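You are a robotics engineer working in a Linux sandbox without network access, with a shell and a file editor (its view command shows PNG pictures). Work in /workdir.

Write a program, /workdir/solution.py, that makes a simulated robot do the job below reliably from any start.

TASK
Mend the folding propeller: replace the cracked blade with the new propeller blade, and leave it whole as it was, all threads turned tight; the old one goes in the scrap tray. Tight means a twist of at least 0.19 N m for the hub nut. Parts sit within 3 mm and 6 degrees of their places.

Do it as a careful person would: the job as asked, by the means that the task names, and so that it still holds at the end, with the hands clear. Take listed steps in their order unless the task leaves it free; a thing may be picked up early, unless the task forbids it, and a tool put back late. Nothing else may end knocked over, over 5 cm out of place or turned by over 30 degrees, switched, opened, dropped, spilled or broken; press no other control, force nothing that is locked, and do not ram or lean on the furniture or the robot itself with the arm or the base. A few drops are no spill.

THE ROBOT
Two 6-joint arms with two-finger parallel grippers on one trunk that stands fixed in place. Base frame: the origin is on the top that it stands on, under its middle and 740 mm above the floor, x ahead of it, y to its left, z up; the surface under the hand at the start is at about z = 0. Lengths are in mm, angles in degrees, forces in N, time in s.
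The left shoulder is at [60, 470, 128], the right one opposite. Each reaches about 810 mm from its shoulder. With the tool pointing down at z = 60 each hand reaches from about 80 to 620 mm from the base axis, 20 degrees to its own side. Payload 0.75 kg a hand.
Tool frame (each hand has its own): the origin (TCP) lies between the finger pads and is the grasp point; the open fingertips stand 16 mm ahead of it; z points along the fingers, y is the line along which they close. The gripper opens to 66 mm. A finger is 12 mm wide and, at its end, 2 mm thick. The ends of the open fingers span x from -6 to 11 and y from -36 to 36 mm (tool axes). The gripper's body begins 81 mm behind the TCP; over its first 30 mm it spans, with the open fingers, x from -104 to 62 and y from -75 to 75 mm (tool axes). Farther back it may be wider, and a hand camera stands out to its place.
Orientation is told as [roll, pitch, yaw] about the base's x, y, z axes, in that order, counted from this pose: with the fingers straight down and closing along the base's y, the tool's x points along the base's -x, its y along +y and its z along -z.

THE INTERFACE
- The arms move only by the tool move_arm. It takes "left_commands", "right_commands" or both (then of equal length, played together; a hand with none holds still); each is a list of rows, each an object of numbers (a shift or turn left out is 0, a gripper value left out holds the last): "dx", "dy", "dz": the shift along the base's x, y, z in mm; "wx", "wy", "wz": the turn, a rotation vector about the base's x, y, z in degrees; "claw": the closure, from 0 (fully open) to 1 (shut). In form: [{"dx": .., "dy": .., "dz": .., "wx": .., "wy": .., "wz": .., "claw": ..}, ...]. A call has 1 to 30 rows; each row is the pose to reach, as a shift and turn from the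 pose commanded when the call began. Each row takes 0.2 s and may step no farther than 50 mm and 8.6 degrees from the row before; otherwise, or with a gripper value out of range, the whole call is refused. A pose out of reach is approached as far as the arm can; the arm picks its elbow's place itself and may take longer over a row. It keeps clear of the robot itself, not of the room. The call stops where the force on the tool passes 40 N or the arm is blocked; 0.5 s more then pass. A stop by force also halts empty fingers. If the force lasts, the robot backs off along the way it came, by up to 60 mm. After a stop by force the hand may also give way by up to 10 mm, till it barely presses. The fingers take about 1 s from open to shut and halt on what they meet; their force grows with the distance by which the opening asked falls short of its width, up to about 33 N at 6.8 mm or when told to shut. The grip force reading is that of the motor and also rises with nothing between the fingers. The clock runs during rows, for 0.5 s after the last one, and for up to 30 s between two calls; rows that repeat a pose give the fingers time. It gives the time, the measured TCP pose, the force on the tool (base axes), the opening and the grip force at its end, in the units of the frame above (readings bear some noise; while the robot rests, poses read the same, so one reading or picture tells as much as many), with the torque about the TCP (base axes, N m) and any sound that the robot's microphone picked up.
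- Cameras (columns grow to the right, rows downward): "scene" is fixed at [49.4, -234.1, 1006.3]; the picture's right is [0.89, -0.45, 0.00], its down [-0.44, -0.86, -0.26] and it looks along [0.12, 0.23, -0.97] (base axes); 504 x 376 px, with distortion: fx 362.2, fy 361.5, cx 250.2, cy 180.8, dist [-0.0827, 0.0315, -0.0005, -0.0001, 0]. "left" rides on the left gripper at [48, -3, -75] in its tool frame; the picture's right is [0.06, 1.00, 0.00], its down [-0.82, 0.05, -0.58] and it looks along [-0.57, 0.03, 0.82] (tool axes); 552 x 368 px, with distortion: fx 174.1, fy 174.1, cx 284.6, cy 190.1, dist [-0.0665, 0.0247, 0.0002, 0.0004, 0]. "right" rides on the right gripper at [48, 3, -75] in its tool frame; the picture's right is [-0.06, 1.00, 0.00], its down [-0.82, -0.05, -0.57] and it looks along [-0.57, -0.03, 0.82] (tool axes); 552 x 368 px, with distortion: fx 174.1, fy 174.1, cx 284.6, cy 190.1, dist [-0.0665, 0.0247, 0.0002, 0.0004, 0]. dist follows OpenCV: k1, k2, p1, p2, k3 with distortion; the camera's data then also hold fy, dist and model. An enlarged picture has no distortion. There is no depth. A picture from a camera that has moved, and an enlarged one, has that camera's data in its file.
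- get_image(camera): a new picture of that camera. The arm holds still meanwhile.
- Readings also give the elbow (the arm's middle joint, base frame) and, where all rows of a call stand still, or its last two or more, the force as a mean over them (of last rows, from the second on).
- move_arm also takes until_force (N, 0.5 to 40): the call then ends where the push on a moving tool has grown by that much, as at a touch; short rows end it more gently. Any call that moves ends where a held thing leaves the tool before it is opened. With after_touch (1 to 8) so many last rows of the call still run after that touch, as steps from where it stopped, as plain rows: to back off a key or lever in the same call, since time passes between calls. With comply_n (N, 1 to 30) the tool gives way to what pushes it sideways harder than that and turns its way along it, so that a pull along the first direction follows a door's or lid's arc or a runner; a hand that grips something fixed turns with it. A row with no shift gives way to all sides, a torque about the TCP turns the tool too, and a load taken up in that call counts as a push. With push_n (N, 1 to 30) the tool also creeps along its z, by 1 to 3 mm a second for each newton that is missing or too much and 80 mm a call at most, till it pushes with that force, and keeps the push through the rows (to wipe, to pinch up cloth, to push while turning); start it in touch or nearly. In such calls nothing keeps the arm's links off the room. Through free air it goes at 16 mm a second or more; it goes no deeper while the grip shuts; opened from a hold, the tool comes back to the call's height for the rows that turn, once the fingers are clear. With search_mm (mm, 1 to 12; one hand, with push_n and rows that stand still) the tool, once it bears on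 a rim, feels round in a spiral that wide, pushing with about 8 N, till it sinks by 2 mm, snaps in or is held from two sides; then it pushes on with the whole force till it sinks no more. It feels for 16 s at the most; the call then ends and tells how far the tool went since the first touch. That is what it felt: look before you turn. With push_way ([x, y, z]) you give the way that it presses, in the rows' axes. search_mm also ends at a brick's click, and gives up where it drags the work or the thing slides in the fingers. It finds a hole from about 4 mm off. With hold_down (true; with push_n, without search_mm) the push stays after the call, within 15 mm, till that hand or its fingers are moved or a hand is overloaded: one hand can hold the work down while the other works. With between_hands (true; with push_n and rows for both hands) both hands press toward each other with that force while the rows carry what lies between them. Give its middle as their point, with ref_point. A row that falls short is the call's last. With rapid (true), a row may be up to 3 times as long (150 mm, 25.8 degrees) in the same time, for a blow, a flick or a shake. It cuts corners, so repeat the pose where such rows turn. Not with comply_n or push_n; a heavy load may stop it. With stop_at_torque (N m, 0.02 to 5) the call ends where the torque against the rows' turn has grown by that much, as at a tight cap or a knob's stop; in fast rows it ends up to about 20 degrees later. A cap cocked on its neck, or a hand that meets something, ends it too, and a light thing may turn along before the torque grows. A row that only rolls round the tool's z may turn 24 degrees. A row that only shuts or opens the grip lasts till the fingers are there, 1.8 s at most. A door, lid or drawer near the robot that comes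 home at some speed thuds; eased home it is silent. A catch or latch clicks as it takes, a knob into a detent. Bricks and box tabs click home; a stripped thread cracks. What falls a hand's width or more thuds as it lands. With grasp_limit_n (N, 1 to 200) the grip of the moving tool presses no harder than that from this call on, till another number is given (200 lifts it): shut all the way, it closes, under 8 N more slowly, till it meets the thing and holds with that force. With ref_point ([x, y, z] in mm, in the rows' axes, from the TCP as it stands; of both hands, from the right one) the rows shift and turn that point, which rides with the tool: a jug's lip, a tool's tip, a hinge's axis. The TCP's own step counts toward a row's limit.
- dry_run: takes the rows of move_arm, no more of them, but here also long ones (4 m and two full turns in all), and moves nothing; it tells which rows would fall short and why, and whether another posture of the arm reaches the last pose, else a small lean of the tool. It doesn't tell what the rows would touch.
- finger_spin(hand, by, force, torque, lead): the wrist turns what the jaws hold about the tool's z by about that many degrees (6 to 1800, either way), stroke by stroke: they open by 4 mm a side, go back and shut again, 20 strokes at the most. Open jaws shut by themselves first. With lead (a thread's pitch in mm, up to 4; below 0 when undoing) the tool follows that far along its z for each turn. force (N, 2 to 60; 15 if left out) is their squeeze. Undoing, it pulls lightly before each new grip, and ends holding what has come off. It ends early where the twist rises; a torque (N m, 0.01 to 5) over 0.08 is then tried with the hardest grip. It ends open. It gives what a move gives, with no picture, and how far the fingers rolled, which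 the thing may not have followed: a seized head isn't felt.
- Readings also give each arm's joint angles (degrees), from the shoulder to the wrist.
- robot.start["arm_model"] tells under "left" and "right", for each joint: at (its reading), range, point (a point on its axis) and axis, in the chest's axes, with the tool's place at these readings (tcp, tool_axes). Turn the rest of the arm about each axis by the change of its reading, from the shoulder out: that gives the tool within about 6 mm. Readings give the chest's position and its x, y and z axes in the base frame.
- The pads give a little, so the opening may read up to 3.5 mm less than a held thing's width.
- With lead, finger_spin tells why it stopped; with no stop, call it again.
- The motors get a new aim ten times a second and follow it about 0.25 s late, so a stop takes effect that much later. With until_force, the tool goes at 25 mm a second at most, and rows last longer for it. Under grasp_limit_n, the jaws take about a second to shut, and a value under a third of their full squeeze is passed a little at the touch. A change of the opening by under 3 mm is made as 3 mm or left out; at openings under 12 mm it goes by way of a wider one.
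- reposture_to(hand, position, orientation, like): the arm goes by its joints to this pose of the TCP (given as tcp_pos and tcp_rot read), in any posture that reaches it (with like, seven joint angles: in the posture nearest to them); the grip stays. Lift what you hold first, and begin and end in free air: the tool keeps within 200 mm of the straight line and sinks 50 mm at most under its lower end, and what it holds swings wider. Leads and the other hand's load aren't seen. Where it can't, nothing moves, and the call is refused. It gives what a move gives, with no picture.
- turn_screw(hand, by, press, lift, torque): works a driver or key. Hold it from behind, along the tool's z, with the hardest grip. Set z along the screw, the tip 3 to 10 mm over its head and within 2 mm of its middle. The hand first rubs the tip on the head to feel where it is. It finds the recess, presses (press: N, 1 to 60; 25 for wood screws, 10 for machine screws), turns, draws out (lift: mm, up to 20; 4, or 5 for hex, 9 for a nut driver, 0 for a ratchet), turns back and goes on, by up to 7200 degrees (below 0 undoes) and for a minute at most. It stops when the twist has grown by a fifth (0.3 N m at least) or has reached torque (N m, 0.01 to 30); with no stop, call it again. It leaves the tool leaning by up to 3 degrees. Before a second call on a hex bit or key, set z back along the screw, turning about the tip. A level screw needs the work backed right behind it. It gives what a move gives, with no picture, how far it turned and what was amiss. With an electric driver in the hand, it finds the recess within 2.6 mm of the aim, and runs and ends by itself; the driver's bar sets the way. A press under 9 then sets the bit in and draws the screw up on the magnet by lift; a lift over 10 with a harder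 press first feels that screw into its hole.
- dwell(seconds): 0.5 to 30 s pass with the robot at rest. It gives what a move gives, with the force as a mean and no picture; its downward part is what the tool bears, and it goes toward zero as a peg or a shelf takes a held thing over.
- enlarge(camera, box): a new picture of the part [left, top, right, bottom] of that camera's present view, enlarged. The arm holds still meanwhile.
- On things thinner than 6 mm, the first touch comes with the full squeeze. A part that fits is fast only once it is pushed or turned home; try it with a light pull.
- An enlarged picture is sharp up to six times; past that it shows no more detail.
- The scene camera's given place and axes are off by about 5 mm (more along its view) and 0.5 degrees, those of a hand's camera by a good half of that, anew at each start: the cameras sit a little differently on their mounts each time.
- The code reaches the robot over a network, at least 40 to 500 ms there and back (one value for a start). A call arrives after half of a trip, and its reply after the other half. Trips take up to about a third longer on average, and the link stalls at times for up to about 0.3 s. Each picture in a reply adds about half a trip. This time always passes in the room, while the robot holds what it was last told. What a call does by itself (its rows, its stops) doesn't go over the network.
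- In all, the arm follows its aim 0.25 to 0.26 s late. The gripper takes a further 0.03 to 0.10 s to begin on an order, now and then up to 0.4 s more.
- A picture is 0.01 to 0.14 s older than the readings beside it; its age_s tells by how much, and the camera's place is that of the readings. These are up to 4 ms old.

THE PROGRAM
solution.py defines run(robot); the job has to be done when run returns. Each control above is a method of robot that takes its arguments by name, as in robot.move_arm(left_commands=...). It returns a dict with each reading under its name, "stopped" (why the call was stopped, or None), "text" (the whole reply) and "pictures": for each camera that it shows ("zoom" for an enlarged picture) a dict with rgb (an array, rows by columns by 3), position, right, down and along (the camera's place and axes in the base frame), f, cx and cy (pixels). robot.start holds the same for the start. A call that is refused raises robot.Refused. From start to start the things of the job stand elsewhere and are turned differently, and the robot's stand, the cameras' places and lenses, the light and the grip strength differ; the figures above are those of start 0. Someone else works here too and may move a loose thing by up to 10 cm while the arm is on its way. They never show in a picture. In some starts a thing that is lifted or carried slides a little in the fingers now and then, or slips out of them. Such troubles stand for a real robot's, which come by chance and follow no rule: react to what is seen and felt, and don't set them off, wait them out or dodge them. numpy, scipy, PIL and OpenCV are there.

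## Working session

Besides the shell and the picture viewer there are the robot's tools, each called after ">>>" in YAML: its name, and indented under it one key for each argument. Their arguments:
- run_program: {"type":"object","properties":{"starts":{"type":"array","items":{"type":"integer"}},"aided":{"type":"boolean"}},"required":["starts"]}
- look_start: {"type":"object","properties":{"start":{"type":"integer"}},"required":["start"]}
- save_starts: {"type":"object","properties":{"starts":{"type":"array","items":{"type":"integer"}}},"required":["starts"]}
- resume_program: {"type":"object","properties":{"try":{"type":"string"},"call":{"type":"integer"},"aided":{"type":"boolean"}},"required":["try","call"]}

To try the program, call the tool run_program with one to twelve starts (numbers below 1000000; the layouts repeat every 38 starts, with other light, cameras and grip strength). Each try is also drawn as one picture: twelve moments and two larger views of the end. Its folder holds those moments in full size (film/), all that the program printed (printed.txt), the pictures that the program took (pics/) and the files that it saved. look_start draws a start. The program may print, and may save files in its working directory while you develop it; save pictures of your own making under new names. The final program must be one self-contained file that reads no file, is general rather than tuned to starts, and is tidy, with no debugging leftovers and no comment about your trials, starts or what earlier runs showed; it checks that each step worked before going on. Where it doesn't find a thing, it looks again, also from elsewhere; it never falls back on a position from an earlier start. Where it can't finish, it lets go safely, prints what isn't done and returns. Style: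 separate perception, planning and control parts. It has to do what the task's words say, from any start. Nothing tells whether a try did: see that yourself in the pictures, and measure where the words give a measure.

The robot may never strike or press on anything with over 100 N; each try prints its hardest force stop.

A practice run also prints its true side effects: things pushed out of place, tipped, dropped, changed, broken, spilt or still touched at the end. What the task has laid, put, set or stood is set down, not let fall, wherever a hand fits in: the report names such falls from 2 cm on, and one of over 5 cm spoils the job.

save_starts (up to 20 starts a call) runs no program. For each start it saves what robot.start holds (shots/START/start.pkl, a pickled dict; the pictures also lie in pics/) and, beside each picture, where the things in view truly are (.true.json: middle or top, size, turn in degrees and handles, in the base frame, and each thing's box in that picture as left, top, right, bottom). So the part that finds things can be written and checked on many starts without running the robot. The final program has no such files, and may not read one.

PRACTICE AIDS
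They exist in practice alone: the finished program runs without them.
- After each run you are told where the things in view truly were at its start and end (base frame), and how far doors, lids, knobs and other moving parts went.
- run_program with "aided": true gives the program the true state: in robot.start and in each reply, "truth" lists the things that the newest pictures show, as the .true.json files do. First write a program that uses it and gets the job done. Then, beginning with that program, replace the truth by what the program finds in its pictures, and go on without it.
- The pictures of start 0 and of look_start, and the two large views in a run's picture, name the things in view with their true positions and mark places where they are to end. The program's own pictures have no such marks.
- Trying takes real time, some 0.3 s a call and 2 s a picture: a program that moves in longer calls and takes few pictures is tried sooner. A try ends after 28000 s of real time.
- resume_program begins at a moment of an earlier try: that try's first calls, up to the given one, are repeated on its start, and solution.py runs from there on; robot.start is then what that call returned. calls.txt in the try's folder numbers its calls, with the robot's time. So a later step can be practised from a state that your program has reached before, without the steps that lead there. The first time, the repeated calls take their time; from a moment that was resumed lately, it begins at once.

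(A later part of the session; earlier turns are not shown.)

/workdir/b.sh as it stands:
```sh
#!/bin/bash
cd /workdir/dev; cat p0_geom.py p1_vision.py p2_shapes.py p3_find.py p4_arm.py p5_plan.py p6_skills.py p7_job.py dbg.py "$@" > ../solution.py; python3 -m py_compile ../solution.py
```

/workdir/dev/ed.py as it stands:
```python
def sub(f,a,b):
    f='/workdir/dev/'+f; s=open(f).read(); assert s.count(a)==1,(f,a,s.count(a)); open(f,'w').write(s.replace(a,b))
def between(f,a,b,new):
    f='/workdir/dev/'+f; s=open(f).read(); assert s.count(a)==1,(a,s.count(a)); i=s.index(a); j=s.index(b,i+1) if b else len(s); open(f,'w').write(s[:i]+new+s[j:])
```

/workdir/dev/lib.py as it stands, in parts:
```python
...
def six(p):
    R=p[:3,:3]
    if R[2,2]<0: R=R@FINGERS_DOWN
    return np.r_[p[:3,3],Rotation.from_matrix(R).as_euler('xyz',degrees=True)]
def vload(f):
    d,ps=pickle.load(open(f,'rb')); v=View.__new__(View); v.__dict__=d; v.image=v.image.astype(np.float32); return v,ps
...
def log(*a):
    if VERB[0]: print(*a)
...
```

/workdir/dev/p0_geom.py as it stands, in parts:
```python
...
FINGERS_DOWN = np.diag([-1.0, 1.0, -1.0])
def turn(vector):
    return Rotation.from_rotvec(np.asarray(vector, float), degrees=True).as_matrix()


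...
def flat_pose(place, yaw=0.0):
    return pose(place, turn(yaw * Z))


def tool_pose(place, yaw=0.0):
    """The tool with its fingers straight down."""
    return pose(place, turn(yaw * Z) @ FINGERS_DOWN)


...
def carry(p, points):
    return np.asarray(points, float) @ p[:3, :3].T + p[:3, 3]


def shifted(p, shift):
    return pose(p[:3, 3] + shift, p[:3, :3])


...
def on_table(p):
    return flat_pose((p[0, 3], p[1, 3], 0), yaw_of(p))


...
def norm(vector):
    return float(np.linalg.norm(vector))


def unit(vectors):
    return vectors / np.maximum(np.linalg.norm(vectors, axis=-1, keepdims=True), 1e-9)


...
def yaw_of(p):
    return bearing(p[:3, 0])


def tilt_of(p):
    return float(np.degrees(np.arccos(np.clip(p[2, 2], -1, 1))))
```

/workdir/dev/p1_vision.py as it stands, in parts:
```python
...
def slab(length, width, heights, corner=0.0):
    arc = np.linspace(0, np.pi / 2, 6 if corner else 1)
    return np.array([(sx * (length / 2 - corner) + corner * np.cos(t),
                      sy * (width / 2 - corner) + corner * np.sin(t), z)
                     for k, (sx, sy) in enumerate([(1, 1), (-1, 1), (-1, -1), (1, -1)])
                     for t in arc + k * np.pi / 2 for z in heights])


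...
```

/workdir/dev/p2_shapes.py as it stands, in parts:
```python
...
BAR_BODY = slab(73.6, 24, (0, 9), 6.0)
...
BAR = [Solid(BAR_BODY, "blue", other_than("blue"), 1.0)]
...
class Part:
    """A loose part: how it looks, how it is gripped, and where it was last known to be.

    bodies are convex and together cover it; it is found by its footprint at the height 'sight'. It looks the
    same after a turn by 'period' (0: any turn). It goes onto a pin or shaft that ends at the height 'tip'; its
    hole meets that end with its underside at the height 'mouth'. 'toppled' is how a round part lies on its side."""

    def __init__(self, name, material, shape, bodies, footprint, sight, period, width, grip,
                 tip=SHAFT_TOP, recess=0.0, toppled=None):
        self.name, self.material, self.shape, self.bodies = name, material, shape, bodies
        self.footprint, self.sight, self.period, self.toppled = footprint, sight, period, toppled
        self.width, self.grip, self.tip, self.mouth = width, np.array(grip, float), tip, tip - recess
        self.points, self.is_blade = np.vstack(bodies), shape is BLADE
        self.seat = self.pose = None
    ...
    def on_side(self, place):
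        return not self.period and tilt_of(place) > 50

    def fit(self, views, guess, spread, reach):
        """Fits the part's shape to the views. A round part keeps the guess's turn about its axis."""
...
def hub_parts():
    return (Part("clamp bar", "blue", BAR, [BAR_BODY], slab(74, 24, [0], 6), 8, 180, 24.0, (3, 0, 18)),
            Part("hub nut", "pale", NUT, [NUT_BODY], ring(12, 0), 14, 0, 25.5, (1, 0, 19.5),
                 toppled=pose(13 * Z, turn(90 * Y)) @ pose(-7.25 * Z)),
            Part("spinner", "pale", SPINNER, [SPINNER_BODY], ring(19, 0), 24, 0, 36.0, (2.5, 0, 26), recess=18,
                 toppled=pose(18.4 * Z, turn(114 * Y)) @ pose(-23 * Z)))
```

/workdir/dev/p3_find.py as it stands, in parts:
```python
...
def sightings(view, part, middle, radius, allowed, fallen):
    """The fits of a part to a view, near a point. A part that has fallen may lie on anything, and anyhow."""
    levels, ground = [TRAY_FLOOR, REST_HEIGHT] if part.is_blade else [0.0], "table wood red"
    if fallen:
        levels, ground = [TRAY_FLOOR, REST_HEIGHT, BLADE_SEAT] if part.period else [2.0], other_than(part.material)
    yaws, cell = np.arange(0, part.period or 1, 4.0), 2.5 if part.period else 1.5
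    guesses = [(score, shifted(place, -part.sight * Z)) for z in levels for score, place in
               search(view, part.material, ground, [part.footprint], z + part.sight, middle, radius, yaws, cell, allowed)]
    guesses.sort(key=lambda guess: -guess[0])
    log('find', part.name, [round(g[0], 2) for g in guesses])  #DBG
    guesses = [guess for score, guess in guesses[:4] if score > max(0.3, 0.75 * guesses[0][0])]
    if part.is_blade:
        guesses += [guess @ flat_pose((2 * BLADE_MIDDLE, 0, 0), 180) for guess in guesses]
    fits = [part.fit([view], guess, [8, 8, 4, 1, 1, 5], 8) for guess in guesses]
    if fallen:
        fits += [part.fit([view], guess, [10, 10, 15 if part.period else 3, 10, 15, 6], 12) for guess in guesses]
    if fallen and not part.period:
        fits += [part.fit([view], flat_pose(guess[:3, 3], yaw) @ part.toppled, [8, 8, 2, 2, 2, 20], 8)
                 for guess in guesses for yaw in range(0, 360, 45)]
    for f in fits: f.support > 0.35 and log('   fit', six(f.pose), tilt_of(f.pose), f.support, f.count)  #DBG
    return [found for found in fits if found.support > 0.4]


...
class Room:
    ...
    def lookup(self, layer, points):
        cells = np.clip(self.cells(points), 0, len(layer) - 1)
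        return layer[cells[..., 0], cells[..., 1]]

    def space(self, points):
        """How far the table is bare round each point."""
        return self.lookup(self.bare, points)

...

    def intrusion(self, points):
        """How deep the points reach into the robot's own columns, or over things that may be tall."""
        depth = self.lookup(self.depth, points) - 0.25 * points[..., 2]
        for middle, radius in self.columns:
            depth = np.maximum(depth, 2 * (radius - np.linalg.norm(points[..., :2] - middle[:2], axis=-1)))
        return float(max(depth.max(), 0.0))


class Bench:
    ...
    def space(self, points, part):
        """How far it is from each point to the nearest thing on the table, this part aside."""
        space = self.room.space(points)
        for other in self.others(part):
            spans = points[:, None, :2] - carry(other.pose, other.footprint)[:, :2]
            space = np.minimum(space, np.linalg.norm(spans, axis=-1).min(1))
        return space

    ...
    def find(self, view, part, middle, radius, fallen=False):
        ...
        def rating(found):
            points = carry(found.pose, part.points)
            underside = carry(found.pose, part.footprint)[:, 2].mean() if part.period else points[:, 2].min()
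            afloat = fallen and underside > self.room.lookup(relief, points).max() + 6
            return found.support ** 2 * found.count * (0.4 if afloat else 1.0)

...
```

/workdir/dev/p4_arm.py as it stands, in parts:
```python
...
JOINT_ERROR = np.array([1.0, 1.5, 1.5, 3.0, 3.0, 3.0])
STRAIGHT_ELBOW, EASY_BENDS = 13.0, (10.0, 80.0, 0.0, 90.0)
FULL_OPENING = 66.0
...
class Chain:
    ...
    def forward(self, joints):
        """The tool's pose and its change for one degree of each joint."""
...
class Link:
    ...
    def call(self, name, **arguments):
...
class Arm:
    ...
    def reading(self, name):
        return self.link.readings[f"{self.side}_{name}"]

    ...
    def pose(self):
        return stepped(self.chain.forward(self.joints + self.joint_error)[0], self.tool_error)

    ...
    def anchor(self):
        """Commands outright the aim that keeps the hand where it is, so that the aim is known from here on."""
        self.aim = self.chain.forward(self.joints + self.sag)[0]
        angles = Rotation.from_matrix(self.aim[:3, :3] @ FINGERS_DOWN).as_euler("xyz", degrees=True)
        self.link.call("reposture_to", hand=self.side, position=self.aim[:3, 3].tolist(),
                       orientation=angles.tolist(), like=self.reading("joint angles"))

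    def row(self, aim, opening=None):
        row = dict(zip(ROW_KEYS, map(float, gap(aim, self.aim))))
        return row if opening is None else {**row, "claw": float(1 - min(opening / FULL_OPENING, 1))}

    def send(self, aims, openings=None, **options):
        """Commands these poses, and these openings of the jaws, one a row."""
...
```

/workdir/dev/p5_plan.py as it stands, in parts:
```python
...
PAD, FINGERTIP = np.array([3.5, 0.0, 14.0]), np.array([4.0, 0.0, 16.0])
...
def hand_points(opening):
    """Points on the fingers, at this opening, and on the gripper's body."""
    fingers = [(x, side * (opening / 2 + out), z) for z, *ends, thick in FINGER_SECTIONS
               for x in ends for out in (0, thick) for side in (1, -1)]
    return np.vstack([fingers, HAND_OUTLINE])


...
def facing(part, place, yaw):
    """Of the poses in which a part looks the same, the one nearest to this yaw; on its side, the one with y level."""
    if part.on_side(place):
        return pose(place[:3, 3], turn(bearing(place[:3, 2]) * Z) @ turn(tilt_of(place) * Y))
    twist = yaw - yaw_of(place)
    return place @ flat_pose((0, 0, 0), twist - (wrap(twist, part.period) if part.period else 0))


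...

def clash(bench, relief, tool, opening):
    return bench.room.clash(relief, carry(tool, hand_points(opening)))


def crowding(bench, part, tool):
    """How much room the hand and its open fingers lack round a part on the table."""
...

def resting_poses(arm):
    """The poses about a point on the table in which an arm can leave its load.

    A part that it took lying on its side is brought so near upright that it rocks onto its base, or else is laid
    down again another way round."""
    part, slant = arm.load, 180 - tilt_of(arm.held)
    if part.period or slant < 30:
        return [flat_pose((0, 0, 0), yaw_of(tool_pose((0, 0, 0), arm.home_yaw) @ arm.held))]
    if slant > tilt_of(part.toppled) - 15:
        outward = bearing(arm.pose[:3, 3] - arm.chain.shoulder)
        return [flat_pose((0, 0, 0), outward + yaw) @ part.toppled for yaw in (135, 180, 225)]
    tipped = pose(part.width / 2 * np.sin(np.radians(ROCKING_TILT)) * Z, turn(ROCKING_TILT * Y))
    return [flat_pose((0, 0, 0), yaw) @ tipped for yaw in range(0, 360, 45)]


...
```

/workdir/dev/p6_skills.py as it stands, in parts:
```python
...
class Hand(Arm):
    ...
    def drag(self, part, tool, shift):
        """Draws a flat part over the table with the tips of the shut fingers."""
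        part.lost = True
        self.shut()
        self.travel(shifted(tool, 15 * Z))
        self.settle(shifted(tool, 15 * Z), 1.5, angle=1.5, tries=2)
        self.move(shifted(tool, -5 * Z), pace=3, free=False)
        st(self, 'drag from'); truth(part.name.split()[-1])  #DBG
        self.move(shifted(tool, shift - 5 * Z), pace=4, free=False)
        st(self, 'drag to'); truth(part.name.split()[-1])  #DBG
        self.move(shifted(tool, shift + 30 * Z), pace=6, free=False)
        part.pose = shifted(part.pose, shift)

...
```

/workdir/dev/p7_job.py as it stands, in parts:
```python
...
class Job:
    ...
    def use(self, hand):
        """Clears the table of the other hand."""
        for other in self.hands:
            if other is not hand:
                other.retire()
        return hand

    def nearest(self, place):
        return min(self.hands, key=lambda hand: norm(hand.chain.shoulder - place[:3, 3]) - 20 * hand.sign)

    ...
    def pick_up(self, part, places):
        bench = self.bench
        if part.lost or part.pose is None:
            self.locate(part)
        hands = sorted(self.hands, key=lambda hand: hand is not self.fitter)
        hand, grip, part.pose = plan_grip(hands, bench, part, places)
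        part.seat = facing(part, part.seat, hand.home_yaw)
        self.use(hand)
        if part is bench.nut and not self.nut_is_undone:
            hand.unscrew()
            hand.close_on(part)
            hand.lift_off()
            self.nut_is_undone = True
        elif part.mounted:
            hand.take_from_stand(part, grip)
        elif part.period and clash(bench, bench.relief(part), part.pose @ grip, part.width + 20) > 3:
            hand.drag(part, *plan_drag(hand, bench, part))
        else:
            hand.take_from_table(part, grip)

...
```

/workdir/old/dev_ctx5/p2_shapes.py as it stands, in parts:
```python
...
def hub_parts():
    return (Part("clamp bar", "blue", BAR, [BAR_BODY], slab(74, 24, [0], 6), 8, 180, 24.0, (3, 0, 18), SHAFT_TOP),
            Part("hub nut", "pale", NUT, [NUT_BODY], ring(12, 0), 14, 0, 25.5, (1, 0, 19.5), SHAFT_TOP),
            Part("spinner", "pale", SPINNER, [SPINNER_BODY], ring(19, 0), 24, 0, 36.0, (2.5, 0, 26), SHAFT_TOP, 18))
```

```bash
cd /workdir; cp -r dev old/dev_ctx6; cd dev; python3 - <<'E'
from ed import *
sub('p4_arm.py','''        """Commands outright the aim that keeps the hand where it is, so that the aim is known from here on."""
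        self.aim = self.chain.forward(self.joints + self.sag)[0]
        angles = Rotation.from_matrix(self.aim[:3, :3] @ FINGERS_DOWN).as_euler("xyz", degrees=True)
        self.link.call("reposture_to", hand=self.side, position=self.aim[:3, 3].tolist(),
                       orientation=angles.tolist(), like=self.reading("joint angles"))
''','''        """Commands outright the aim that keeps the hand where it is, so that the aim is known from here on.

        An arm that is stretched nearly straight is bent a little, since it could not be steered from there."""
        joints, posture = self.joints + self.sag, np.array(self.reading("joint angles"))
        if joints[2] < STRAIGHT_ELBOW + 6:
            joints = joints + (BENT_ELBOW - joints[2]) * np.array([0, -0.5, 1, 0, -0.5, 0])
        self.aim, posture[self.chain.used] = self.chain.forward(joints)[0], joints
        angles = Rotation.from_matrix(self.aim[:3, :3] @ FINGERS_DOWN).as_euler("xyz", degrees=True)
        self.link.call("reposture_to", hand=self.side, position=self.aim[:3, 3].tolist(),
                       orientation=angles.tolist(), like=posture.tolist())
''')
sub('p4_arm.py','STRAIGHT_ELBOW, EASY_BENDS = 13.0, (10.0, 80.0, 0.0, 90.0)','STRAIGHT_ELBOW, BENT_ELBOW, EASY_BENDS = 13.0, 32.0, (10.0, 80.0, 0.0, 90.0)')
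sub('p3_find.py','''    def intrusion(self, points):
        """How deep the points reach into the robot's own columns, or over things that may be tall."""
        depth = self.lookup(self.depth, points) - 0.25 * points[..., 2]
        for middle, radius in self.columns:
            depth = np.maximum(depth, 2 * (radius - np.linalg.norm(points[..., :2] - middle[:2], axis=-1)))
        return float(max(depth.max(), 0.0))
''','''    def into_robot(self, points):
        """How deep the points reach into the room that the robot's own columns need."""
        return max(radius - np.linalg.norm(points[..., :2] - middle[:2], axis=-1).min()
                   for middle, radius in self.columns)

    def intrusion(self, points):
        """How deep the points reach into the robot's own columns, or over things that may be tall."""
        depth = self.lookup(self.depth, points) - 0.25 * points[..., 2]
        return float(max(depth.max(), 2 * self.into_robot(points), 0.0))
''')
sub('p5_plan.py','''def clash(bench, relief, tool, opening):
    return bench.room.clash(relief, carry(tool, hand_points(opening)))
''','''def clash(bench, relief, tool, opening):
    """How deep the hand would reach into the job's things or into the robot itself."""
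    points = carry(tool, hand_points(opening))
    return bench.room.clash(relief, points) + 3 * max(bench.room.into_robot(points) - 3, 0)
''')
sub('p5_plan.py','''def resting_poses(arm):''','''def plan_topple(arm, bench, part):
    """The tool's pose with its shut fingers beside a flat part that stands on edge, and the shift that fells it."""
    relief, middle = bench.relief(part), carry(part.pose, part.points.mean(0))
    across, yaw = unit(part.pose[:3, 2] * (1, 1, 0)), yaw_of(bench.stand) + arm.home_yaw
    pushes = [(tool_pose(middle - 22 * way + 6 * Z, yaw) @ pose(-FINGERTIP), 36 * way) for way in (across, -across)]

    def price(push):
        tool, shift = push
        hindrance = clash(bench, relief, tool, 0) + clash(bench, relief, shifted(tool, shift), 0)
        return 3 * hindrance - min(bench.space((middle + shift)[None], part)[0], 35)

    log('topple', six(min(pushes, key=price)[0]), min(pushes, key=price)[1])  #DBG
    return min(pushes, key=price)


def resting_poses(arm):''')
sub('p2_shapes.py','''    return (Part("clamp bar", "blue", BAR, [BAR_BODY], slab(74, 24, [0], 6), 8, 180, 24.0, (3, 0, 18)),''',
'''    return (Part("clamp bar", "blue", BAR, [BAR_BODY], slab(74, 24, [0], 6), 8, 180, 24.0, (3, 0, 18),
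                 toppled=pose(12 * Z, turn(90 * X)) @ pose(-4.5 * Z)),''')
sub('p2_shapes.py',"""'toppled' is how a round part lies on its side.""","""'toppled' is how it lies on its side.""")
sub('p2_shapes.py','''        return not self.period and tilt_of(place) > 50
''','''        return tilt_of(place) > 50
''')
sub('p5_plan.py','''    if part.on_side(place):
        return pose(place''','''    if part.on_side(place) and not part.period:
        return pose(place''')
sub('p3_find.py','''    if fallen and not part.period:
        fits += [part.fit([view], flat_pose(guess[:3, 3], yaw) @ part.toppled, [8, 8, 2, 2, 2, 20], 8)
                 for guess in guesses for yaw in range(0, 360, 45)]
''','''    if fallen and part.toppled is not None:
        fits += [part.fit([view], on_table(guess) @ flat_pose((0, 0, 0), yaw) @ part.toppled, [8, 8, 2, 2, 2, 20], 8)
                 for guess in guesses for yaw in ([0] if part.period else range(0, 360, 45))]
''')
sub('p3_find.py','''            underside = carry(found.pose, part.footprint)[:, 2].mean() if part.period else points[:, 2].min()
''','''            flat = part.period and not part.on_side(found.pose)
            underside = carry(found.pose, part.footprint)[:, 2].mean() if flat else points[:, 2].min()
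''')
sub('p7_job.py','''        hands = sorted(self.hands, key=lambda hand: hand is not self.fitter)
        hand, grip''','''        if part.period and part.on_side(part.pose):
            hand = self.use(self.nearest(part.pose))
            return hand.drag(part, *plan_topple(hand, bench, part))
        hands = sorted(self.hands, key=lambda hand: hand is not self.fitter)
        hand, grip''')
sub('p6_skills.py','"""Draws a flat part over the table with the tips of the shut fingers."""','"""Draws or pushes a flat part over the table with the tips of the shut fingers."""')
E
cat lib.py | head -40; cat replay.py; grep -n "TROUBLE" ../runs/028_start30/log.txt; ls ../runs/028_start30/v*find*.pkl
```

```text
import sys,pickle,glob,os,json
for f in sorted(os.path.basename(f) for f in glob.glob('/workdir/dev/p[0-9]*.py')): exec(compile(open(f'/workdir/dev/{f}').read(),f,'exec'))
np.set_printoptions(precision=2, suppress=True, linewidth=190)
def six(p):
    R=p[:3,:3]
    if R[2,2]<0: R=R@FINGERS_DOWN
    return np.r_[p[:3,3],Rotation.from_matrix(R).as_euler('xyz',degrees=True)]
def vload(f):
    d,ps=pickle.load(open(f,'rb')); v=View.__new__(View); v.__dict__=d; v.image=v.image.astype(np.float32); return v,ps
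def draw(view,items,out=None,s=1):
    im=np.clip(view.image,0,255).astype(np.uint8)[:,:,::-1].copy()
    im=cv2.resize(im,None,fx=s,fy=s,interpolation=cv2.INTER_CUBIC)
    for shape,place in items:
        for c in shape:
            pts=c.outline(carry(inverse(place),view.camera[:3,3]))[0]
            if len(pts):
                for u in view.pixels(carry(place,pts)):
                    if abs(u).max()<2000: cv2.circle(im,tuple(np.round(((u+.5)*s-.5)*8).astype(int)),6,(255,0,255),-1,cv2.LINE_AA,3)
    if out: cv2.imwrite(out,im)
    return im
def back(view,px,z):
    p=cv2.undistortPoints(np.array(px,float).reshape(-1,1,2),np.array([[view.focal[0],0,view.centre[0]],[0,view.focal[1],view.centre[1]],[0,0,1]]),view.dist)[:,0]
    d=np.c_[p,np.ones(len(p))]@view.camera[:3,:3].T; o=view.camera[:3,3]
    return o+d*((z-o[2])/d[:,2])[:,None]

VERB=[False]
def log(*a):
    if VERB[0]: print(*a)
def keep(*a): pass
def shot(k):
    s=pickle.load(open(f'/workdir/shots/{k}/start.pkl','rb')); T={}
    for f in glob.glob(f'/workdir/shots/{k}/**/*.true.json',recursive=True):
        J=json.load(open(f)); J=J if isinstance(J,list) else J.get('things',J)
        for t in J:
            if 'centre' in t:
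                n=t['name']
                if n=='propeller blade': n='new' if t['centre'][2]<40 else 'good'
                T[n]=t
    return s,T
# usage: replay.py RUN upto [solution] [hookfile]
import sys,os
os.makedirs('/tmp/rp',exist_ok=True); os.chdir('/tmp/rp')
RUN,N=sys.argv[1],int(sys.argv[2])
src=sys.argv[3] if len(sys.argv)>3 and sys.argv[3]!='-' else f'/workdir/runs/{RUN}/solution.py'
exec(compile(open(src).read(),src,'exec'))
REPLAY=(RUN,N); KEEP=False
class End(BaseException): pass
class Stub:
    class Refused(Exception): pass
    start=None
    def __getattr__(s,n):
        def f(**k): raise End()
        return f
def done(): pass
if len(sys.argv)>4: exec(open(sys.argv[4]).read())
try: run(Stub())
except End: pass
29:#41 TROUBLE the held thing left the tool 57.30
112:#83 TROUBLE the left arm did not get there: out of reach 125.00
206:#194 TROUBLE the left arm did not get there: stopped in row 6 (left hand): the held thing left the tool; the commanded pose is now the measured one 307.60
239:#217 TROUBLE the clamp bar is not in the fingers 351.90
264:#235 TROUBLE the clamp bar is not in the fingers 383.30
285:#245 TROUBLE the clamp bar is not where it was 405.40
311:#264 TROUBLE the clamp bar is not in the fingers 433.10
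../runs/028_start30/v047_find.pkl
../runs/028_start30/v050_find.pkl
../runs/028_start30/v072_find.pkl
../runs/028_start30/v075_find.pkl
../runs/028_start30/v090_find.pkl
../runs/028_start30/v093_find.pkl
../runs/028_start30/v200_find.pkl
../runs/028_start30/v204_find.pkl
../runs/028_start30/v209_find.pkl
../runs/028_start30/v224_find.pkl
../runs/028_start30/v227_find.pkl
../runs/028_start30/v242_find.pkl
../runs/028_start30/v245_find.pkl
../runs/028_start30/v251_find.pkl
../runs/028_start30/v254_find.pkl
```

```bash
cd /workdir/dev; cat > /tmp/a.py <<'E'
import sys; sys.path.insert(0,'/workdir/dev')
exec(open('/workdir/dev/lib.py').read())
bar=hub_parts()[0]
import glob
for f in sorted(glob.glob('/workdir/runs/028_start30/v2*_find.pkl'))+['/workdir/runs/028_start25/'+x for x in sorted(os.listdir('/workdir/runs/028_start25')) if 'find.pkl' in x][:8]:
    v,ps=vload(f)
    mid=(322,-12) if 'start30' in f else (ps[0][:2,3] if ps else (200,0))
    fits=sightings(v,bar,mid,130,None,True)
    fits.sort(key=lambda f:-f.support**2*f.count)
    print(f[-28:],[(six(x.pose).round(),round(x.support,2),x.count) for x in fits[:2]])
E
python3 /tmp/a.py
```

```text
ns/028_start30/v200_find.pkl [(array([328., -12.,   3.,  20., -17.,  17.]), 1.0, 106), (array([ 327.,  -15.,   12.,   90.,   -0., -175.]), 1.0, 104)]
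ns/028_start30/v204_find.pkl [(array([330.,  -8.,   9.,  89.,   0.,   5.]), 0.57, 116), (array([331., -17.,   5.,   2.,  -6.,   3.]), 0.47, 96)]
ns/028_start30/v209_find.pkl [(array([328.,  -7.,  11.,  90.,   1.,   6.]), 0.99, 201), (array([329., -19.,  10.,   0.,   0.,   6.]), 0.44, 82)]
ns/028_start30/v224_find.pkl [(array([327.,  -5.,  11.,  80.,  -0.,   6.]), 1.0, 202), (array([327.,  -5.,  11.,  80.,  -0.,   6.]), 0.99, 201)]
ns/028_start30/v227_find.pkl [(array([327.,  -3.,  11.,  87.,  -2.,   5.]), 0.99, 201), (array([327.,  -3.,  11.,  87.,  -2.,   5.]), 0.99, 201)]
ns/028_start30/v242_find.pkl [(array([327.,  -4.,  10.,  79.,  -0.,   6.]), 0.98, 198), (array([327.,  -4.,  10.,  79.,  -0.,   6.]), 0.98, 198)]
ns/028_start30/v245_find.pkl [(array([328.,  -3.,  10.,  87.,   0.,   5.]), 0.99, 201)]
ns/028_start30/v251_find.pkl [(array([326.,  -4.,  11.,  78.,  -1.,   6.]), 0.99, 201), (array([326.,  -4.,  11.,  78.,  -1.,   6.]), 0.99, 201)]
ns/028_start30/v254_find.pkl [(array([328.,  -3.,  12.,  88.,  -0.,   5.]), 1.0, 203), (array([328.,  -3.,  12.,  88.,  -0.,   5.]), 1.0, 203)]
ns/028_start25/v141_find.pkl [(array([279.,  86.,  -3.,   0.,  -0.,  91.]), 1.0, 203), (array([279.,  87.,  -2.,   1.,  -4.,  91.]), 1.0, 203)]
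ns/028_start25/v149_find.pkl [(array([340.,  86.,  -2.,  -0.,  -0.,  91.]), 1.0, 203), (array([340.,  86.,  -1.,  -2.,  -2.,  91.]), 1.0, 203)]
ns/028_start25/v152_find.pkl [(array([339.,  87.,   1.,  -2.,  -2.,  91.]), 1.0, 202), (array([339.,  87.,   1.,  -1.,  -2.,  91.]), 0.99, 201)]
ns/028_start25/v212_find.pkl []
ns/028_start25/v215_find.pkl []
ns/028_start25/v218_find.pkl []
ns/028_start25/v243_find.pkl []
ns/028_start25/v247_find.pkl []
```

```bash
cd /workdir; cat runs/028_start27/printed.txt | cut -c1-250 | head -30; grep -v "truth\|fit \[" runs/028_start27/log.txt | awk '/cracked blade in the scrap/{f=1} /fit the new/{f=0} f' | cut -c1-200 | head -70; grep "field case" runs/028_start27/log.txt
```

```text
Could not put the cracked blade in the scrap tray: the held thing left the tool.
Could not start the hub nut: the held thing left the tool.
Could not start the hub nut: the hub nut is not where it was.
Could not start the hub nut: the hub nut is not where it was.
Could not start the hub nut: the hub nut is not where it was.
Could not start the hub nut: the hub nut is not where it was.
Not done: start the hub nut; turn the hub nut tight; press the spinner on.
#126 ===== put the cracked blade in the scrap tray 192.70
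#128 tray 0.97 [ 306. -280.    0.    0.    0.    6.] [ 310.49 -276.26   -3.51    0.06    0.79    8.1 ] 0.89 209 [1.38 0.46 1.43 0.61 0.3  0.14]
#128 grip cracked blade right [  13.5   -0.    17.5    0.     0.  -180. ] [216.64  15.97  45.     0.     0.   -90.19] 1.00
#131 bearing [-0.65 -0.54 -1.08  0.16 -0.21  0.09] 0.89 577 [0.07 0.2  0.28 0.12 0.14 0.04]
#134 bearing [ 0.37  0.16 -0.36 -0.04  0.22 -0.09] 0.76 646 [0.03 0.13 0.13 0.1  0.07 0.03]
#139 shut on cracked blade right [216.64   1.68  61.82  -0.     0.6   90.17] F [-0.5, 1.2, 0.4] T [-0.27, -0.02, 0.0] w 17.70 g 33.20 t 213.60
#140 lifted right [216.03   0.43  80.85   0.17   1.3   90.22] F [0.2, -1.2, -9.9] T [0.39, -0.06, 0.0] w 17.70 g 33.40 t 216.20
#142 load cracked blade [ -13.97   -0.13   16.85    0.34    1.15 -179.92] [ 0.5  -0.13  0.18 -0.33 -0.55 -0.28] 0.79 164 [0.24 0.06 0.28 0.65 0.33 0.1 ]
#142 bearing [ 0.36  0.53  0.26 -0.12  0.18  0.11] 0.68 235 [0.08 0.21 0.23 0.11 0.18 0.06]
#143 DROP ('cracked blade', 1, 'carry', 0.5) [195.6  -75.9  120.92   0.06   0.16 -51.3 ]
#146 TROUBLE the held thing left the tool 224.30
#152 tray 0.97 [ 306. -280.    0.    0.    0.    6.] [ 310.55 -276.25   -3.56    0.05    0.8     8.08] 0.89 210 [1.37 0.45 1.42 0.61 0.3  0.14]
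#155 find cracked blade [0.95, 0.92, 0.83, 0.83, 0.69, 0.68, 0.47, 0.42, 0.41]
#155 grip cracked blade right [ 16.76   0.    17.93   0.   -15.     0.  ] [200.1  -92.46  48.17  -3.24  17.79 -44.86] 29.12
#158 find cracked blade [0.86, 0.85, 0.74, 0.72, 0.58, 0.57, 0.44, 0.38, 0.34]
#162 close cracked blade [199.37 -91.13  50.51  -7.6   18.75 -44.85] [ 0.77 -0.56 -2.33  0.1  -0.94 -0.49] 0.89 334 [0.03 0.05 0.2  0.31 0.3  0.18]
#166 shut on cracked blade right [ 218.15 -102.89   61.63   -6.75    3.66  -42.79] F [4.4, 8.9, 4.7] T [-0.35, 0.15, -0.02] w 16.50 g 32.80 t 262.50
#169 load cracked blade [19.35  0.56 12.78 -1.8  15.41  0.9 ] [-1.66  0.56 -0.1  -2.2   0.16  1.31] 0.80 216 [0.05 0.05 0.19 0.53 0.1  0.21]
#171 tray 0.39 [ 298.55 -280.25    0.      0.      0.      6.  ] [ 300.99 -273.66   -0.28    0.29    0.      8.48] 0.50 47 [1.03 1.26 1.97 0.92 0.83 0.61]
#174 load cracked blade [19.27  0.77 12.58 -4.1  15.36  1.1 ] [-0.09  0.21 -0.2  -2.21 -0.09  0.81] 0.94 253 [0.04 0.03 0.14 0.35 0.09 0.14]
#176 down right [ 239.13 -281.75   19.45   -4.41  -15.46   11.01] F [-3.3, 0.1, 20.2] T [-0.29, 0.31, -0.11] w 16.50 g 33.30 t 274.80
#182 tray 0.76 [ 300.99 -269.66    0.      0.      0.      6.  ] [ 306.43 -268.53  -10.96   -0.78    0.86    7.69] 0.80 189 [0.24 0.23 0.36 0.73 0.28 0.09]
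#182 in tray [ 225.99 -275.76   -0.89   -0.53    1.8     9.24] [ 1.74  9.1  -3.05 -0.98  1.89  0.46] 0.95 249
#310    truth field case [570.0, -380.0, 38.0] -90.00 0
#329    truth field case [570.0, -380.0, 38.0] -90.00 0
#338    truth field case [570.0, -380.0, 38.0] -90.00 0
#356    truth field case [572.0, -380.0, 38.0] -90.00 0
#375    truth field case [577.0, -378.0, 38.0] -92.00 0
```

```bash
cd /workdir; grep -v "truth" runs/028_start27/log.txt | awk '/DROP..*hub nut/{f=1} f' | cut -c1-200 | head -90
```

```text
#307 DROP ('hub nut', 2, 'carry', 0.85) [202.3   56.37 116.16  -0.12   0.01 -90.35]
#309 heard: thud, thud, thud, thud
#310 TROUBLE the held thing left the tool 418.80
#316 bearing [-0.4  -0.28 -0.02  0.01 -0.26  0.11] 0.89 734 [0.07 0.16 0.27 0.17 0.11 0.05]
#318 bearing [-0.65  0.21 -0.28 -0.07 -0.2   0.02] 0.89 1084 [0.05 0.1  0.12 0.14 0.07 0.04]
#318 seat hub nut (np.float64(62.0), np.float64(68.0), np.float64(74.0), np.float64(80.0)) [-0.04 -0.27 79.01  0.43 -0.05 -0.  ] 0.05 15
#321 find hub nut [0.38, 0.33, 0.33]
#321    fit [296.15 -75.61   1.25  -3.15  56.46 -15.65] 56.52 0.50 92
#321    fit [317.98  29.58   1.01   4.68  57.18  -6.27] 57.31 0.50 91
#321    fit [297.17 -69.85   1.52  -2.2   55.98 -14.86] 56.01 0.47 76
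#321    fit [317.07 -84.8   15.79  20.02 -89.94  56.38] 90.06 0.46 39
#321    fit [ 320.5   -71.46   15.43  -23.65   89.91 -126.78] 89.92 0.42 38
#321    fit [320.05 -71.87  15.69 -11.13 -89.8  -90.47] 90.20 0.43 40
#321    fit [313.2  -71.71  15.5   -7.07  89.4  -44.84] 89.40 0.38 35
#321    fit [317.22 -82.78  16.08  13.82 -89.97  61.74] 90.03 0.47 38
#321    fit [319.15 -83.44  15.71  -0.43  89.72  90.  ] 89.72 0.36 24
#321    fit [ 320.8   -69.47   15.73  -24.81   89.84 -128.49] 89.86 0.48 39
#321    fit [320.   -71.03  16.03 -11.07 -89.85 -90.7 ] 90.15 0.43 39
#321    fit [313.47 -70.74  15.79 -10.19  89.4  -44.74] 89.41 0.36 30
#321 grip hub nut right [ -9.21   0.    14.21   0.    35.26 180.  ] [296.15 -75.61   1.25  -0.    56.52 -11.88] 20.71
#326 find hub nut [0.4, 0.39, 0.36]
#326    fit [ 317.87 -214.02    3.49   16.41  -57.56  -19.84] 59.03 0.52 76
#326    fit [ 317.93 -206.2     3.83   10.2   -59.53  -12.69] 60.06 0.51 94
#326    fit [ 322.97 -206.33   15.43  -36.27  -89.51  126.44] 90.40 0.40 31
#326    fit [ 322.8  -188.5    14.99    0.24   89.69  -90.  ] 89.69 0.36 31
#326    fit [ 322.67 -193.     14.89   36.86   89.38  -52.82] 89.50 0.41 31
#326    fit [ 323.06 -201.71   15.62  -37.92  -89.5   127.72] 90.40 0.36 31
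#326    fit [ 322.86 -188.91   15.15   36.91   89.29  -52.99] 89.44 0.37 31
#326 grip hub nut right [ -5.66   0.    17.31   0.   -47.03   0.  ] [ 317.93 -206.2     3.83    0.     60.06  179.1 ] 13.91
#329 find hub nut [0.34, 0.32, 0.32]
#329    fit [ 409.64 -169.05   15.19   13.92   89.01   89.66] 89.04 0.37 35
#329 TROUBLE the hub nut is not where it was 452.20
#335 find hub nut [0.51, 0.42, 0.42]
#335    fit [ 305.52 -138.6    15.45  -12.14  -88.91   -0.24] 91.06 0.49 77
#335    fit [ 315.2  -150.78   15.51  -29.32   89.66   50.43] 89.71 0.42 66
#335    fit [ 315.23 -151.81   15.61    8.99   89.65   89.94] 89.65 0.38 60
#335    fit [ 319.75 -141.97   15.52  -27.63   89.08  139.53] 89.18 0.48 76
#335    fit [ 319.7  -141.82   15.35   12.27   88.96  179.78] 88.98 0.48 76
#335    fit [ 317.77 -136.61   15.67   28.55  -89.83 -128.65] 90.15 0.43 68
#335    fit [ 317.5  -137.43   15.59   -9.01  -89.8   -90.02] 90.19 0.38 60
#335    fit [ 305.58 -138.51   15.34   27.8   -89.02  -40.58] 90.87 0.49 77
#335    fit [ 305.49 -138.57   15.38  -12.07  -88.83   -0.24] 91.15 0.49 77
#335    fit [ 315.18 -150.51   15.42  -29.02   89.69   50.39] 89.73 0.39 62
#335    fit [ 315.28 -150.85   15.48    9.43   89.72   89.94] 89.72 0.44 69
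#335    fit [ 315.29 -151.88   15.46   40.3    89.68  121.97] 89.76 0.38 60
#335    fit [ 319.68 -141.78   15.28   12.2    88.9   179.78] 88.92 0.48 76
#335    fit [ 317.81 -136.31   15.55   28.98  -89.79 -129.26] 90.19 0.40 63
#335    fit [ 317.63 -136.56   15.46   -9.27  -89.83  -90.  ] 90.17 0.45 71
#335    fit [ 305.56 -138.5    15.26   27.87  -88.97  -40.55] 90.91 0.49 77
#335    fit [ 305.53 -138.73   15.67  -12.11  -88.94   -0.25] 91.04 0.49 77
#335    fit [ 315.16 -151.12   15.76  -29.39   89.53   50.19] 89.59 0.44 70
#335    fit [ 315.24 -152.15   15.81    8.72   89.55   89.93] 89.55 0.39 61
#335    fit [ 319.77 -142.1    15.74  -27.61   89.11  139.49] 89.21 0.48 76
#335    fit [ 319.71 -141.93   15.57   12.34   88.97  179.77] 88.99 0.48 76
#335    fit [ 317.78 -136.87   15.89   29.32  -89.73 -129.67] 90.23 0.44 70
#335    fit [ 317.45 -137.76   15.79   -8.71  -89.75  -90.05] 90.25 0.39 62
#335    fit [ 305.6  -138.63   15.56   27.83  -89.06  -40.62] 90.83 0.49 77
#335 grip hub nut right [ -8.15   0.    15.43   0.   -62.53   0.  ] [ 305.52 -138.6    15.45   -0.    -88.94  -12.38] 29.57
#338 find hub nut [0.46, 0.37, 0.37]
#338    fit [ 403.79 -181.99   15.43   14.49   89.56   -0.37] 89.58 0.38 60
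#338    fit [ 410.3  -195.33   15.64  -11.23  -88.74   89.84] 91.24 0.36 57
#338    fit [ 412.88 -180.93   15.71   10.92   88.77  -90.15] 88.79 0.36 57
#338    fit [ 403.87 -182.03   15.28   14.53   89.6    -0.36] 89.61 0.38 60
#338    fit [ 410.18 -195.43   15.62   28.19  -88.28   49.53] 91.51 0.36 57
#338    fit [ 410.36 -195.41   15.49  -11.34  -88.63   89.83] 91.34 0.36 57
#338    fit [ 417.91 -185.78   15.34  -14.64  -89.68  179.66] 90.31 0.38 60
#338    fit [ 413.23 -181.25   15.28  -28.28   88.19 -130.39] 88.41 0.37 58
#338    fit [ 412.95 -180.99   15.56   10.95   88.72  -90.16] 88.74 0.36 57
#338    fit [ 403.9  -181.99   15.31  -26.03   89.65  -41.27] 89.69 0.38 60
#338    fit [ 403.61 -181.88   15.71   14.5    89.46   -0.4 ] 89.48 0.38 60
#338    fit [ 410.07 -195.21   15.93  -11.31  -88.78   89.83] 91.19 0.36 57
#338    fit [ 411.59 -193.03   15.86   34.16   88.84  126.54] 89.04 0.35 56
#338    fit [ 417.67 -185.63   15.77  -14.54  -89.64  179.64] 90.35 0.38 60
#338    fit [ 411.   -178.56   16.03  -34.23  -89.05  -53.28] 90.78 0.36 57
#338 TROUBLE the hub nut is not where it was 472.20
#344 find hub nut [0.49, 0.39, 0.38]
#344    fit [ 403.31 -184.59   15.46    0.77   89.18   -0.  ] 89.18 0.39 62
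#344    fit [ 413.13 -197.37   15.38   -0.62  -89.44   90.  ] 90.56 0.50 76
#344    fit [ 417.9  -184.79   15.46   -0.79  -89.3  -180.  ] 90.70 0.39 62
#344    fit [ 413.23 -182.87   15.38    0.63   89.42  -90.  ] 89.42 0.50 76
#344    fit [ 403.34 -184.58   15.41    0.81   89.21    0.  ] 89.21 0.39 62
#344    fit [ 413.16 -197.38   15.31   -0.64  -89.42   90.  ] 90.58 0.50 76
#344    fit [ 417.91 -184.84   15.43   34.03  -89.17  144.85] 90.69 0.39 62
#344    fit [ 417.93 -184.8    15.4    -0.86  -89.3  -180.  ] 90.70 0.39 62
#344    fit [ 413.26 -182.88   15.31    0.64   89.39  -90.  ] 89.39 0.50 76
#344    fit [ 403.37 -184.56   15.36  -34.18   89.1   -35.23] 89.26 0.39 62
#344    fit [ 403.2  -184.57   15.64    0.85   89.07   -0.  ] 89.07 0.40 63
#344    fit [ 403.25 -184.61   15.58   36.38   88.96   35.84] 89.16 0.40 63
#344    fit [ 413.04 -197.26   15.59    4.03  -89.96   85.56] 90.04 0.48 76
#344    fit [ 417.81 -184.78   15.65   -0.8   -89.25 -180.  ] 90.75 0.40 63
```

```bash
cd /workdir; python3 - <<'E'
import re,glob
for d in sorted(glob.glob('runs/02[678]_start*')):
    L=open(d+'/log.txt').read().split('\n')
    out=[]
    for i,l in enumerate(L):
        m=re.match(r'#(\d+) find (hub nut|spinner|clamp bar|new blade|cracked blade) \[(\S+?),',l)
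        if m:
            fits=[];j=i+1
            while j<len(L) and '   fit' in L[j]:
                p=L[j].split(']')[1].split(); fits.append((float(p[1])**2*int(p[2]),float(p[1]),int(p[2]),float(p[0]))); j+=1
            if fits and max(fits)[1]<0.8: out.append(f"{m[1]}:{m[2][:5]} {m[3]} {max(fits)[1:]}")
    if out: print(d[5:],out)
E
```

```text
Traceback (most recent call last):
  File "<stdin>", line 10, in <module>
IndexError: list index out of range
```

```bash
cd /workdir; python3 - <<'E'
import re,glob
for d in sorted(glob.glob('runs/02[678]_start*')):
    L=open(d+'/log.txt').read().split('\n')
    out=[]
    for i,l in enumerate(L):
        m=re.match(r'#(\d+) find (hub nut|spinner|clamp bar|new blade|cracked blade) \[(\S+?),',l)
        if m:
            fits=[];j=i+1
            while j<len(L) and '   fit' in L[j]:
                p=L[j].split(']')[1].split(); fits.append((float(p[-2])**2*int(p[-1]),float(p[-2]),int(p[-1]))); j+=1
            if fits and max(fits)[1]<0.8: out.append(f"{m[1]}:{m[2][:5]} {m[3]} {max(fits)[1:]}")
    if out: print(d[5:],out)
E
```

```text
026_start41 ['158:new b 0.51 (0.47, 115)']
026_start58 ['157:new b 0.52 (0.57, 147)']
026_start63 ['161:new b 0.56 (0.55, 144)']
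026_start87 ['160:new b 0.77 (0.64, 158)']
027_start22 ['442:spinn 0.83 (0.7, 128)', '445:spinn 0.9 (0.31, 55)', '452:spinn 0.9 (0.51, 86)', '455:spinn 0.83 (0.77, 141)', '458:spinn 0.82 (0.54, 81)', '461:spinn 0.72 (0.62, 96)']
027_start25 ['174:clamp 0.9 (0.76, 155)', '197:clamp 0.89 (0.77, 156)']
027_start26 ['188:new b 0.3 (0.75, 144)']
027_start27 ['428:hub n 0.66 (0.33, 60)', '430:hub n 0.53 (0.68, 47)', '433:hub n 0.51 (0.38, 69)', '438:hub n 0.51 (0.3, 54)', '440:hub n 0.54 (0.5, 92)', '443:hub n 0.52 (0.44, 81)', '446:hub n 0.53 (0.21, 39)', '452:hub n 0.52 (0.19, 35)', '454:hub n 0.54 (0.5, 92)', '457:hub n 0.51 (0.27, 50)', '462:hub n 0.51 (0.42, 77)', '465:hub n 0.53 (0.26, 48)']
027_start29 ['435:spinn 0.61 (0.63, 108)', '438:spinn 0.63 (0.79, 145)', '441:spinn 0.84 (0.74, 134)']
027_start30 ['47:spinn 0.9 (0.48, 81)', '50:spinn 0.9 (0.59, 100)', '53:spinn 0.89 (0.69, 122)', '56:spinn 0.86 (0.63, 115)', '72:spinn 0.88 (0.71, 130)', '75:spinn 0.88 (0.66, 122)', '92:spinn 0.86 (0.67, 123)', '95:spinn 0.88 (0.71, 132)', '110:spinn 0.87 (0.73, 129)', '113:spinn 0.88 (0.72, 132)']
027_start31 ['108:hub n 0.63 (0.36, 66)', '110:hub n 0.52 (0.42, 76)', '115:hub n 0.51 (0.41, 75)', '120:hub n 0.52 (0.42, 76)', '123:hub n 0.56 (0.25, 39)', '128:hub n 0.56 (0.24, 35)']
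028_start25 ['243:new b 0.77 (0.78, 160)']
028_start27 ['321:hub n 0.38 (0.5, 92)', '326:hub n 0.4 (0.51, 94)', '329:hub n 0.34 (0.37, 35)', '335:hub n 0.51 (0.49, 77)', '338:hub n 0.46 (0.38, 60)', '344:hub n 0.49 (0.5, 76)', '347:hub n 0.58 (0.55, 87)', '350:hub n 0.47 (0.46, 78)', '353:hub n 0.5 (0.46, 72)', '356:hub n 0.41 (0.36, 66)', '363:hub n 0.49 (0.59, 108)', '366:hub n 0.51 (0.57, 90)', '369:hub n 0.48 (0.47, 74)', '372:hub n 0.47 (0.52, 95)', '375:hub n 0.43 (0.37, 58)']
028_start29 ['477:spinn 0.65 (0.7, 125)']
028_start30 ['204:clamp 0.52 (0.47, 96)', '209:clamp 0.4 (0.45, 92)', '224:clamp 0.44 (0.44, 90)', '227:clamp 0.4 (0.43, 88)', '242:clamp 0.44 (0.48, 97)', '251:clamp 0.46 (0.48, 97)', '254:clamp 0.4 (0.45, 92)']
```

```bash
cd /workdir/dev; python3 - <<'E'
from ed import *
sub('p3_find.py','''    return [found for found in fits if found.support > 0.4]
''','''    return [found for found in fits if found.support > (0.4 if part.period else 0.62)]
''')
E
cat > r.py <<'E'
REPLAY=('028_start30',194)
_clash=clash
def clash(bench, relief, tool, opening):
    if _N[0]<190: return bench.room.clash(relief, carry(tool, hand_points(opening)))
    return _clash(bench, relief, tool, opening)
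E
cd ..; ./b.sh drop.py r.py; sed -n 190,197p runs/028_start30/calls.txt; python3 dev/replay.py 028_start30 194 /workdir/solution.py; tail -5 /tmp/rp/log.txt | cut -c1-200; grep -c . /tmp/rp/log.txt
```

```text
190 303.2 s move_arm
191 303.3 s get_image
192 303.6 s enlarge
193 306.7 s move_arm
194 307.6 s reposture_to
195 308.5 s reposture_to
196 310.8 s move_arm
197 311.7 s reposture_to
Could not take the spinner off: the held thing left the tool.
Could not take the spinner off: the left arm did not get there: out of reach.
Could not take the clamp bar off: the left arm did not get there: stopped in row 6 (left hand): the held thing left the tool; the commanded pose is now the measured one.
#194    truth leaflet [501.0, -8.0, 133.0] -96.00 0
#194    truth field case [520.0, -430.0, 38.0] -90.00 0
#194    truth scrap tray [185.0, -233.0, 14.0] -71.00 0
#194    truth parts bin [500.0, 340.0, 30.0] -90.00 0
#194    truth copper link [-70.0, -200.0, 8.0] -90.00 0
217
```

>>> resume_program:
  try: "028_start30"
  call: 194
  aided: true

```text
start 30: the program ran to its end; ended at 953 s after 476 calls; force stops 0; side effects: none; picture: runs/029_start30/film.png
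truly, at the start (base frame, mm): propeller blade middle [135.0, 251.0, 28.0], turned -5.0 degrees; propeller blade middle [165.0, 103.0, 49.0], turned 90.0 degrees; clamp bar middle [165.0, 0.0, 57.0], turned -90.0 degrees; spinner middle [165.0, 0.0, 85.0], turned -90.0 degrees; cracked blade middle [165.0, -103.0, 49.0], turned -90.0 degrees; scrap tray top [185.0, -233.0, 4.0], turned -71.0 degrees; leaflet middle [460.0, -9.0, 133.0], turned -91.0 degrees; scrap tray middle [185.0, -233.0, 14.0], turned -71.0 degrees; blade rest middle [133.0, 251.0, 12.0], turned -95.0 degrees; parts bin middle [500.0, 340.0, 30.0], turned -90.0 degrees; field case middle [520.0, -430.0, 38.0], turned -90.0 degrees
truly, at the end (base frame, mm): propeller blade middle [165.0, -103.0, 49.0], turned -90.0 degrees; propeller blade middle [165.0, 103.0, 49.0], turned 90.0 degrees; clamp bar middle [165.0, 0.0, 58.0], turned -90.0 degrees; hub nut middle [165.0, 0.0, 70.0], turned -74.0 degrees; spinner middle [259.0, 83.0, 23.0], turned -142.0 degrees; cracked blade middle [184.0, -231.0, 8.0], turned -161.0 degrees; scrap tray top [185.0, -233.0, 4.0], turned -71.0 degrees; parts bin middle [500.0, 510.0, 30.0], turned -90.0 degrees; field case middle [520.0, -430.0, 38.0], turned -90.0 degrees; parts bin middle [500.0, 340.0, 30.0], turned -90.0 degrees; scrap tray middle [185.0, -233.0, 14.0], turned -71.0 degrees; blade rest middle [133.0, 251.0, 12.0], turned -95.0 degrees
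Could not take the spinner off: the held thing left the tool.
Could not take the spinner off: the left arm did not get there: out of reach.
Could not take the clamp bar off: the left arm did not get there: stopped in row 6 (left hand): the held thing left the tool; the commanded pose is now the measured one.
Could not start the hub nut: the held thing left the tool.
Could not start the hub nut: the hub nut is not on its seat.
Could not start the hub nut: the hub nut is not on its seat.
Could not start the hub nut: the hub nut is not on its seat.
Could not start the hub nut: the hub nut is not on its seat.
Not done: start the hub nut; turn the hub nut tight; press the spinner on.
```

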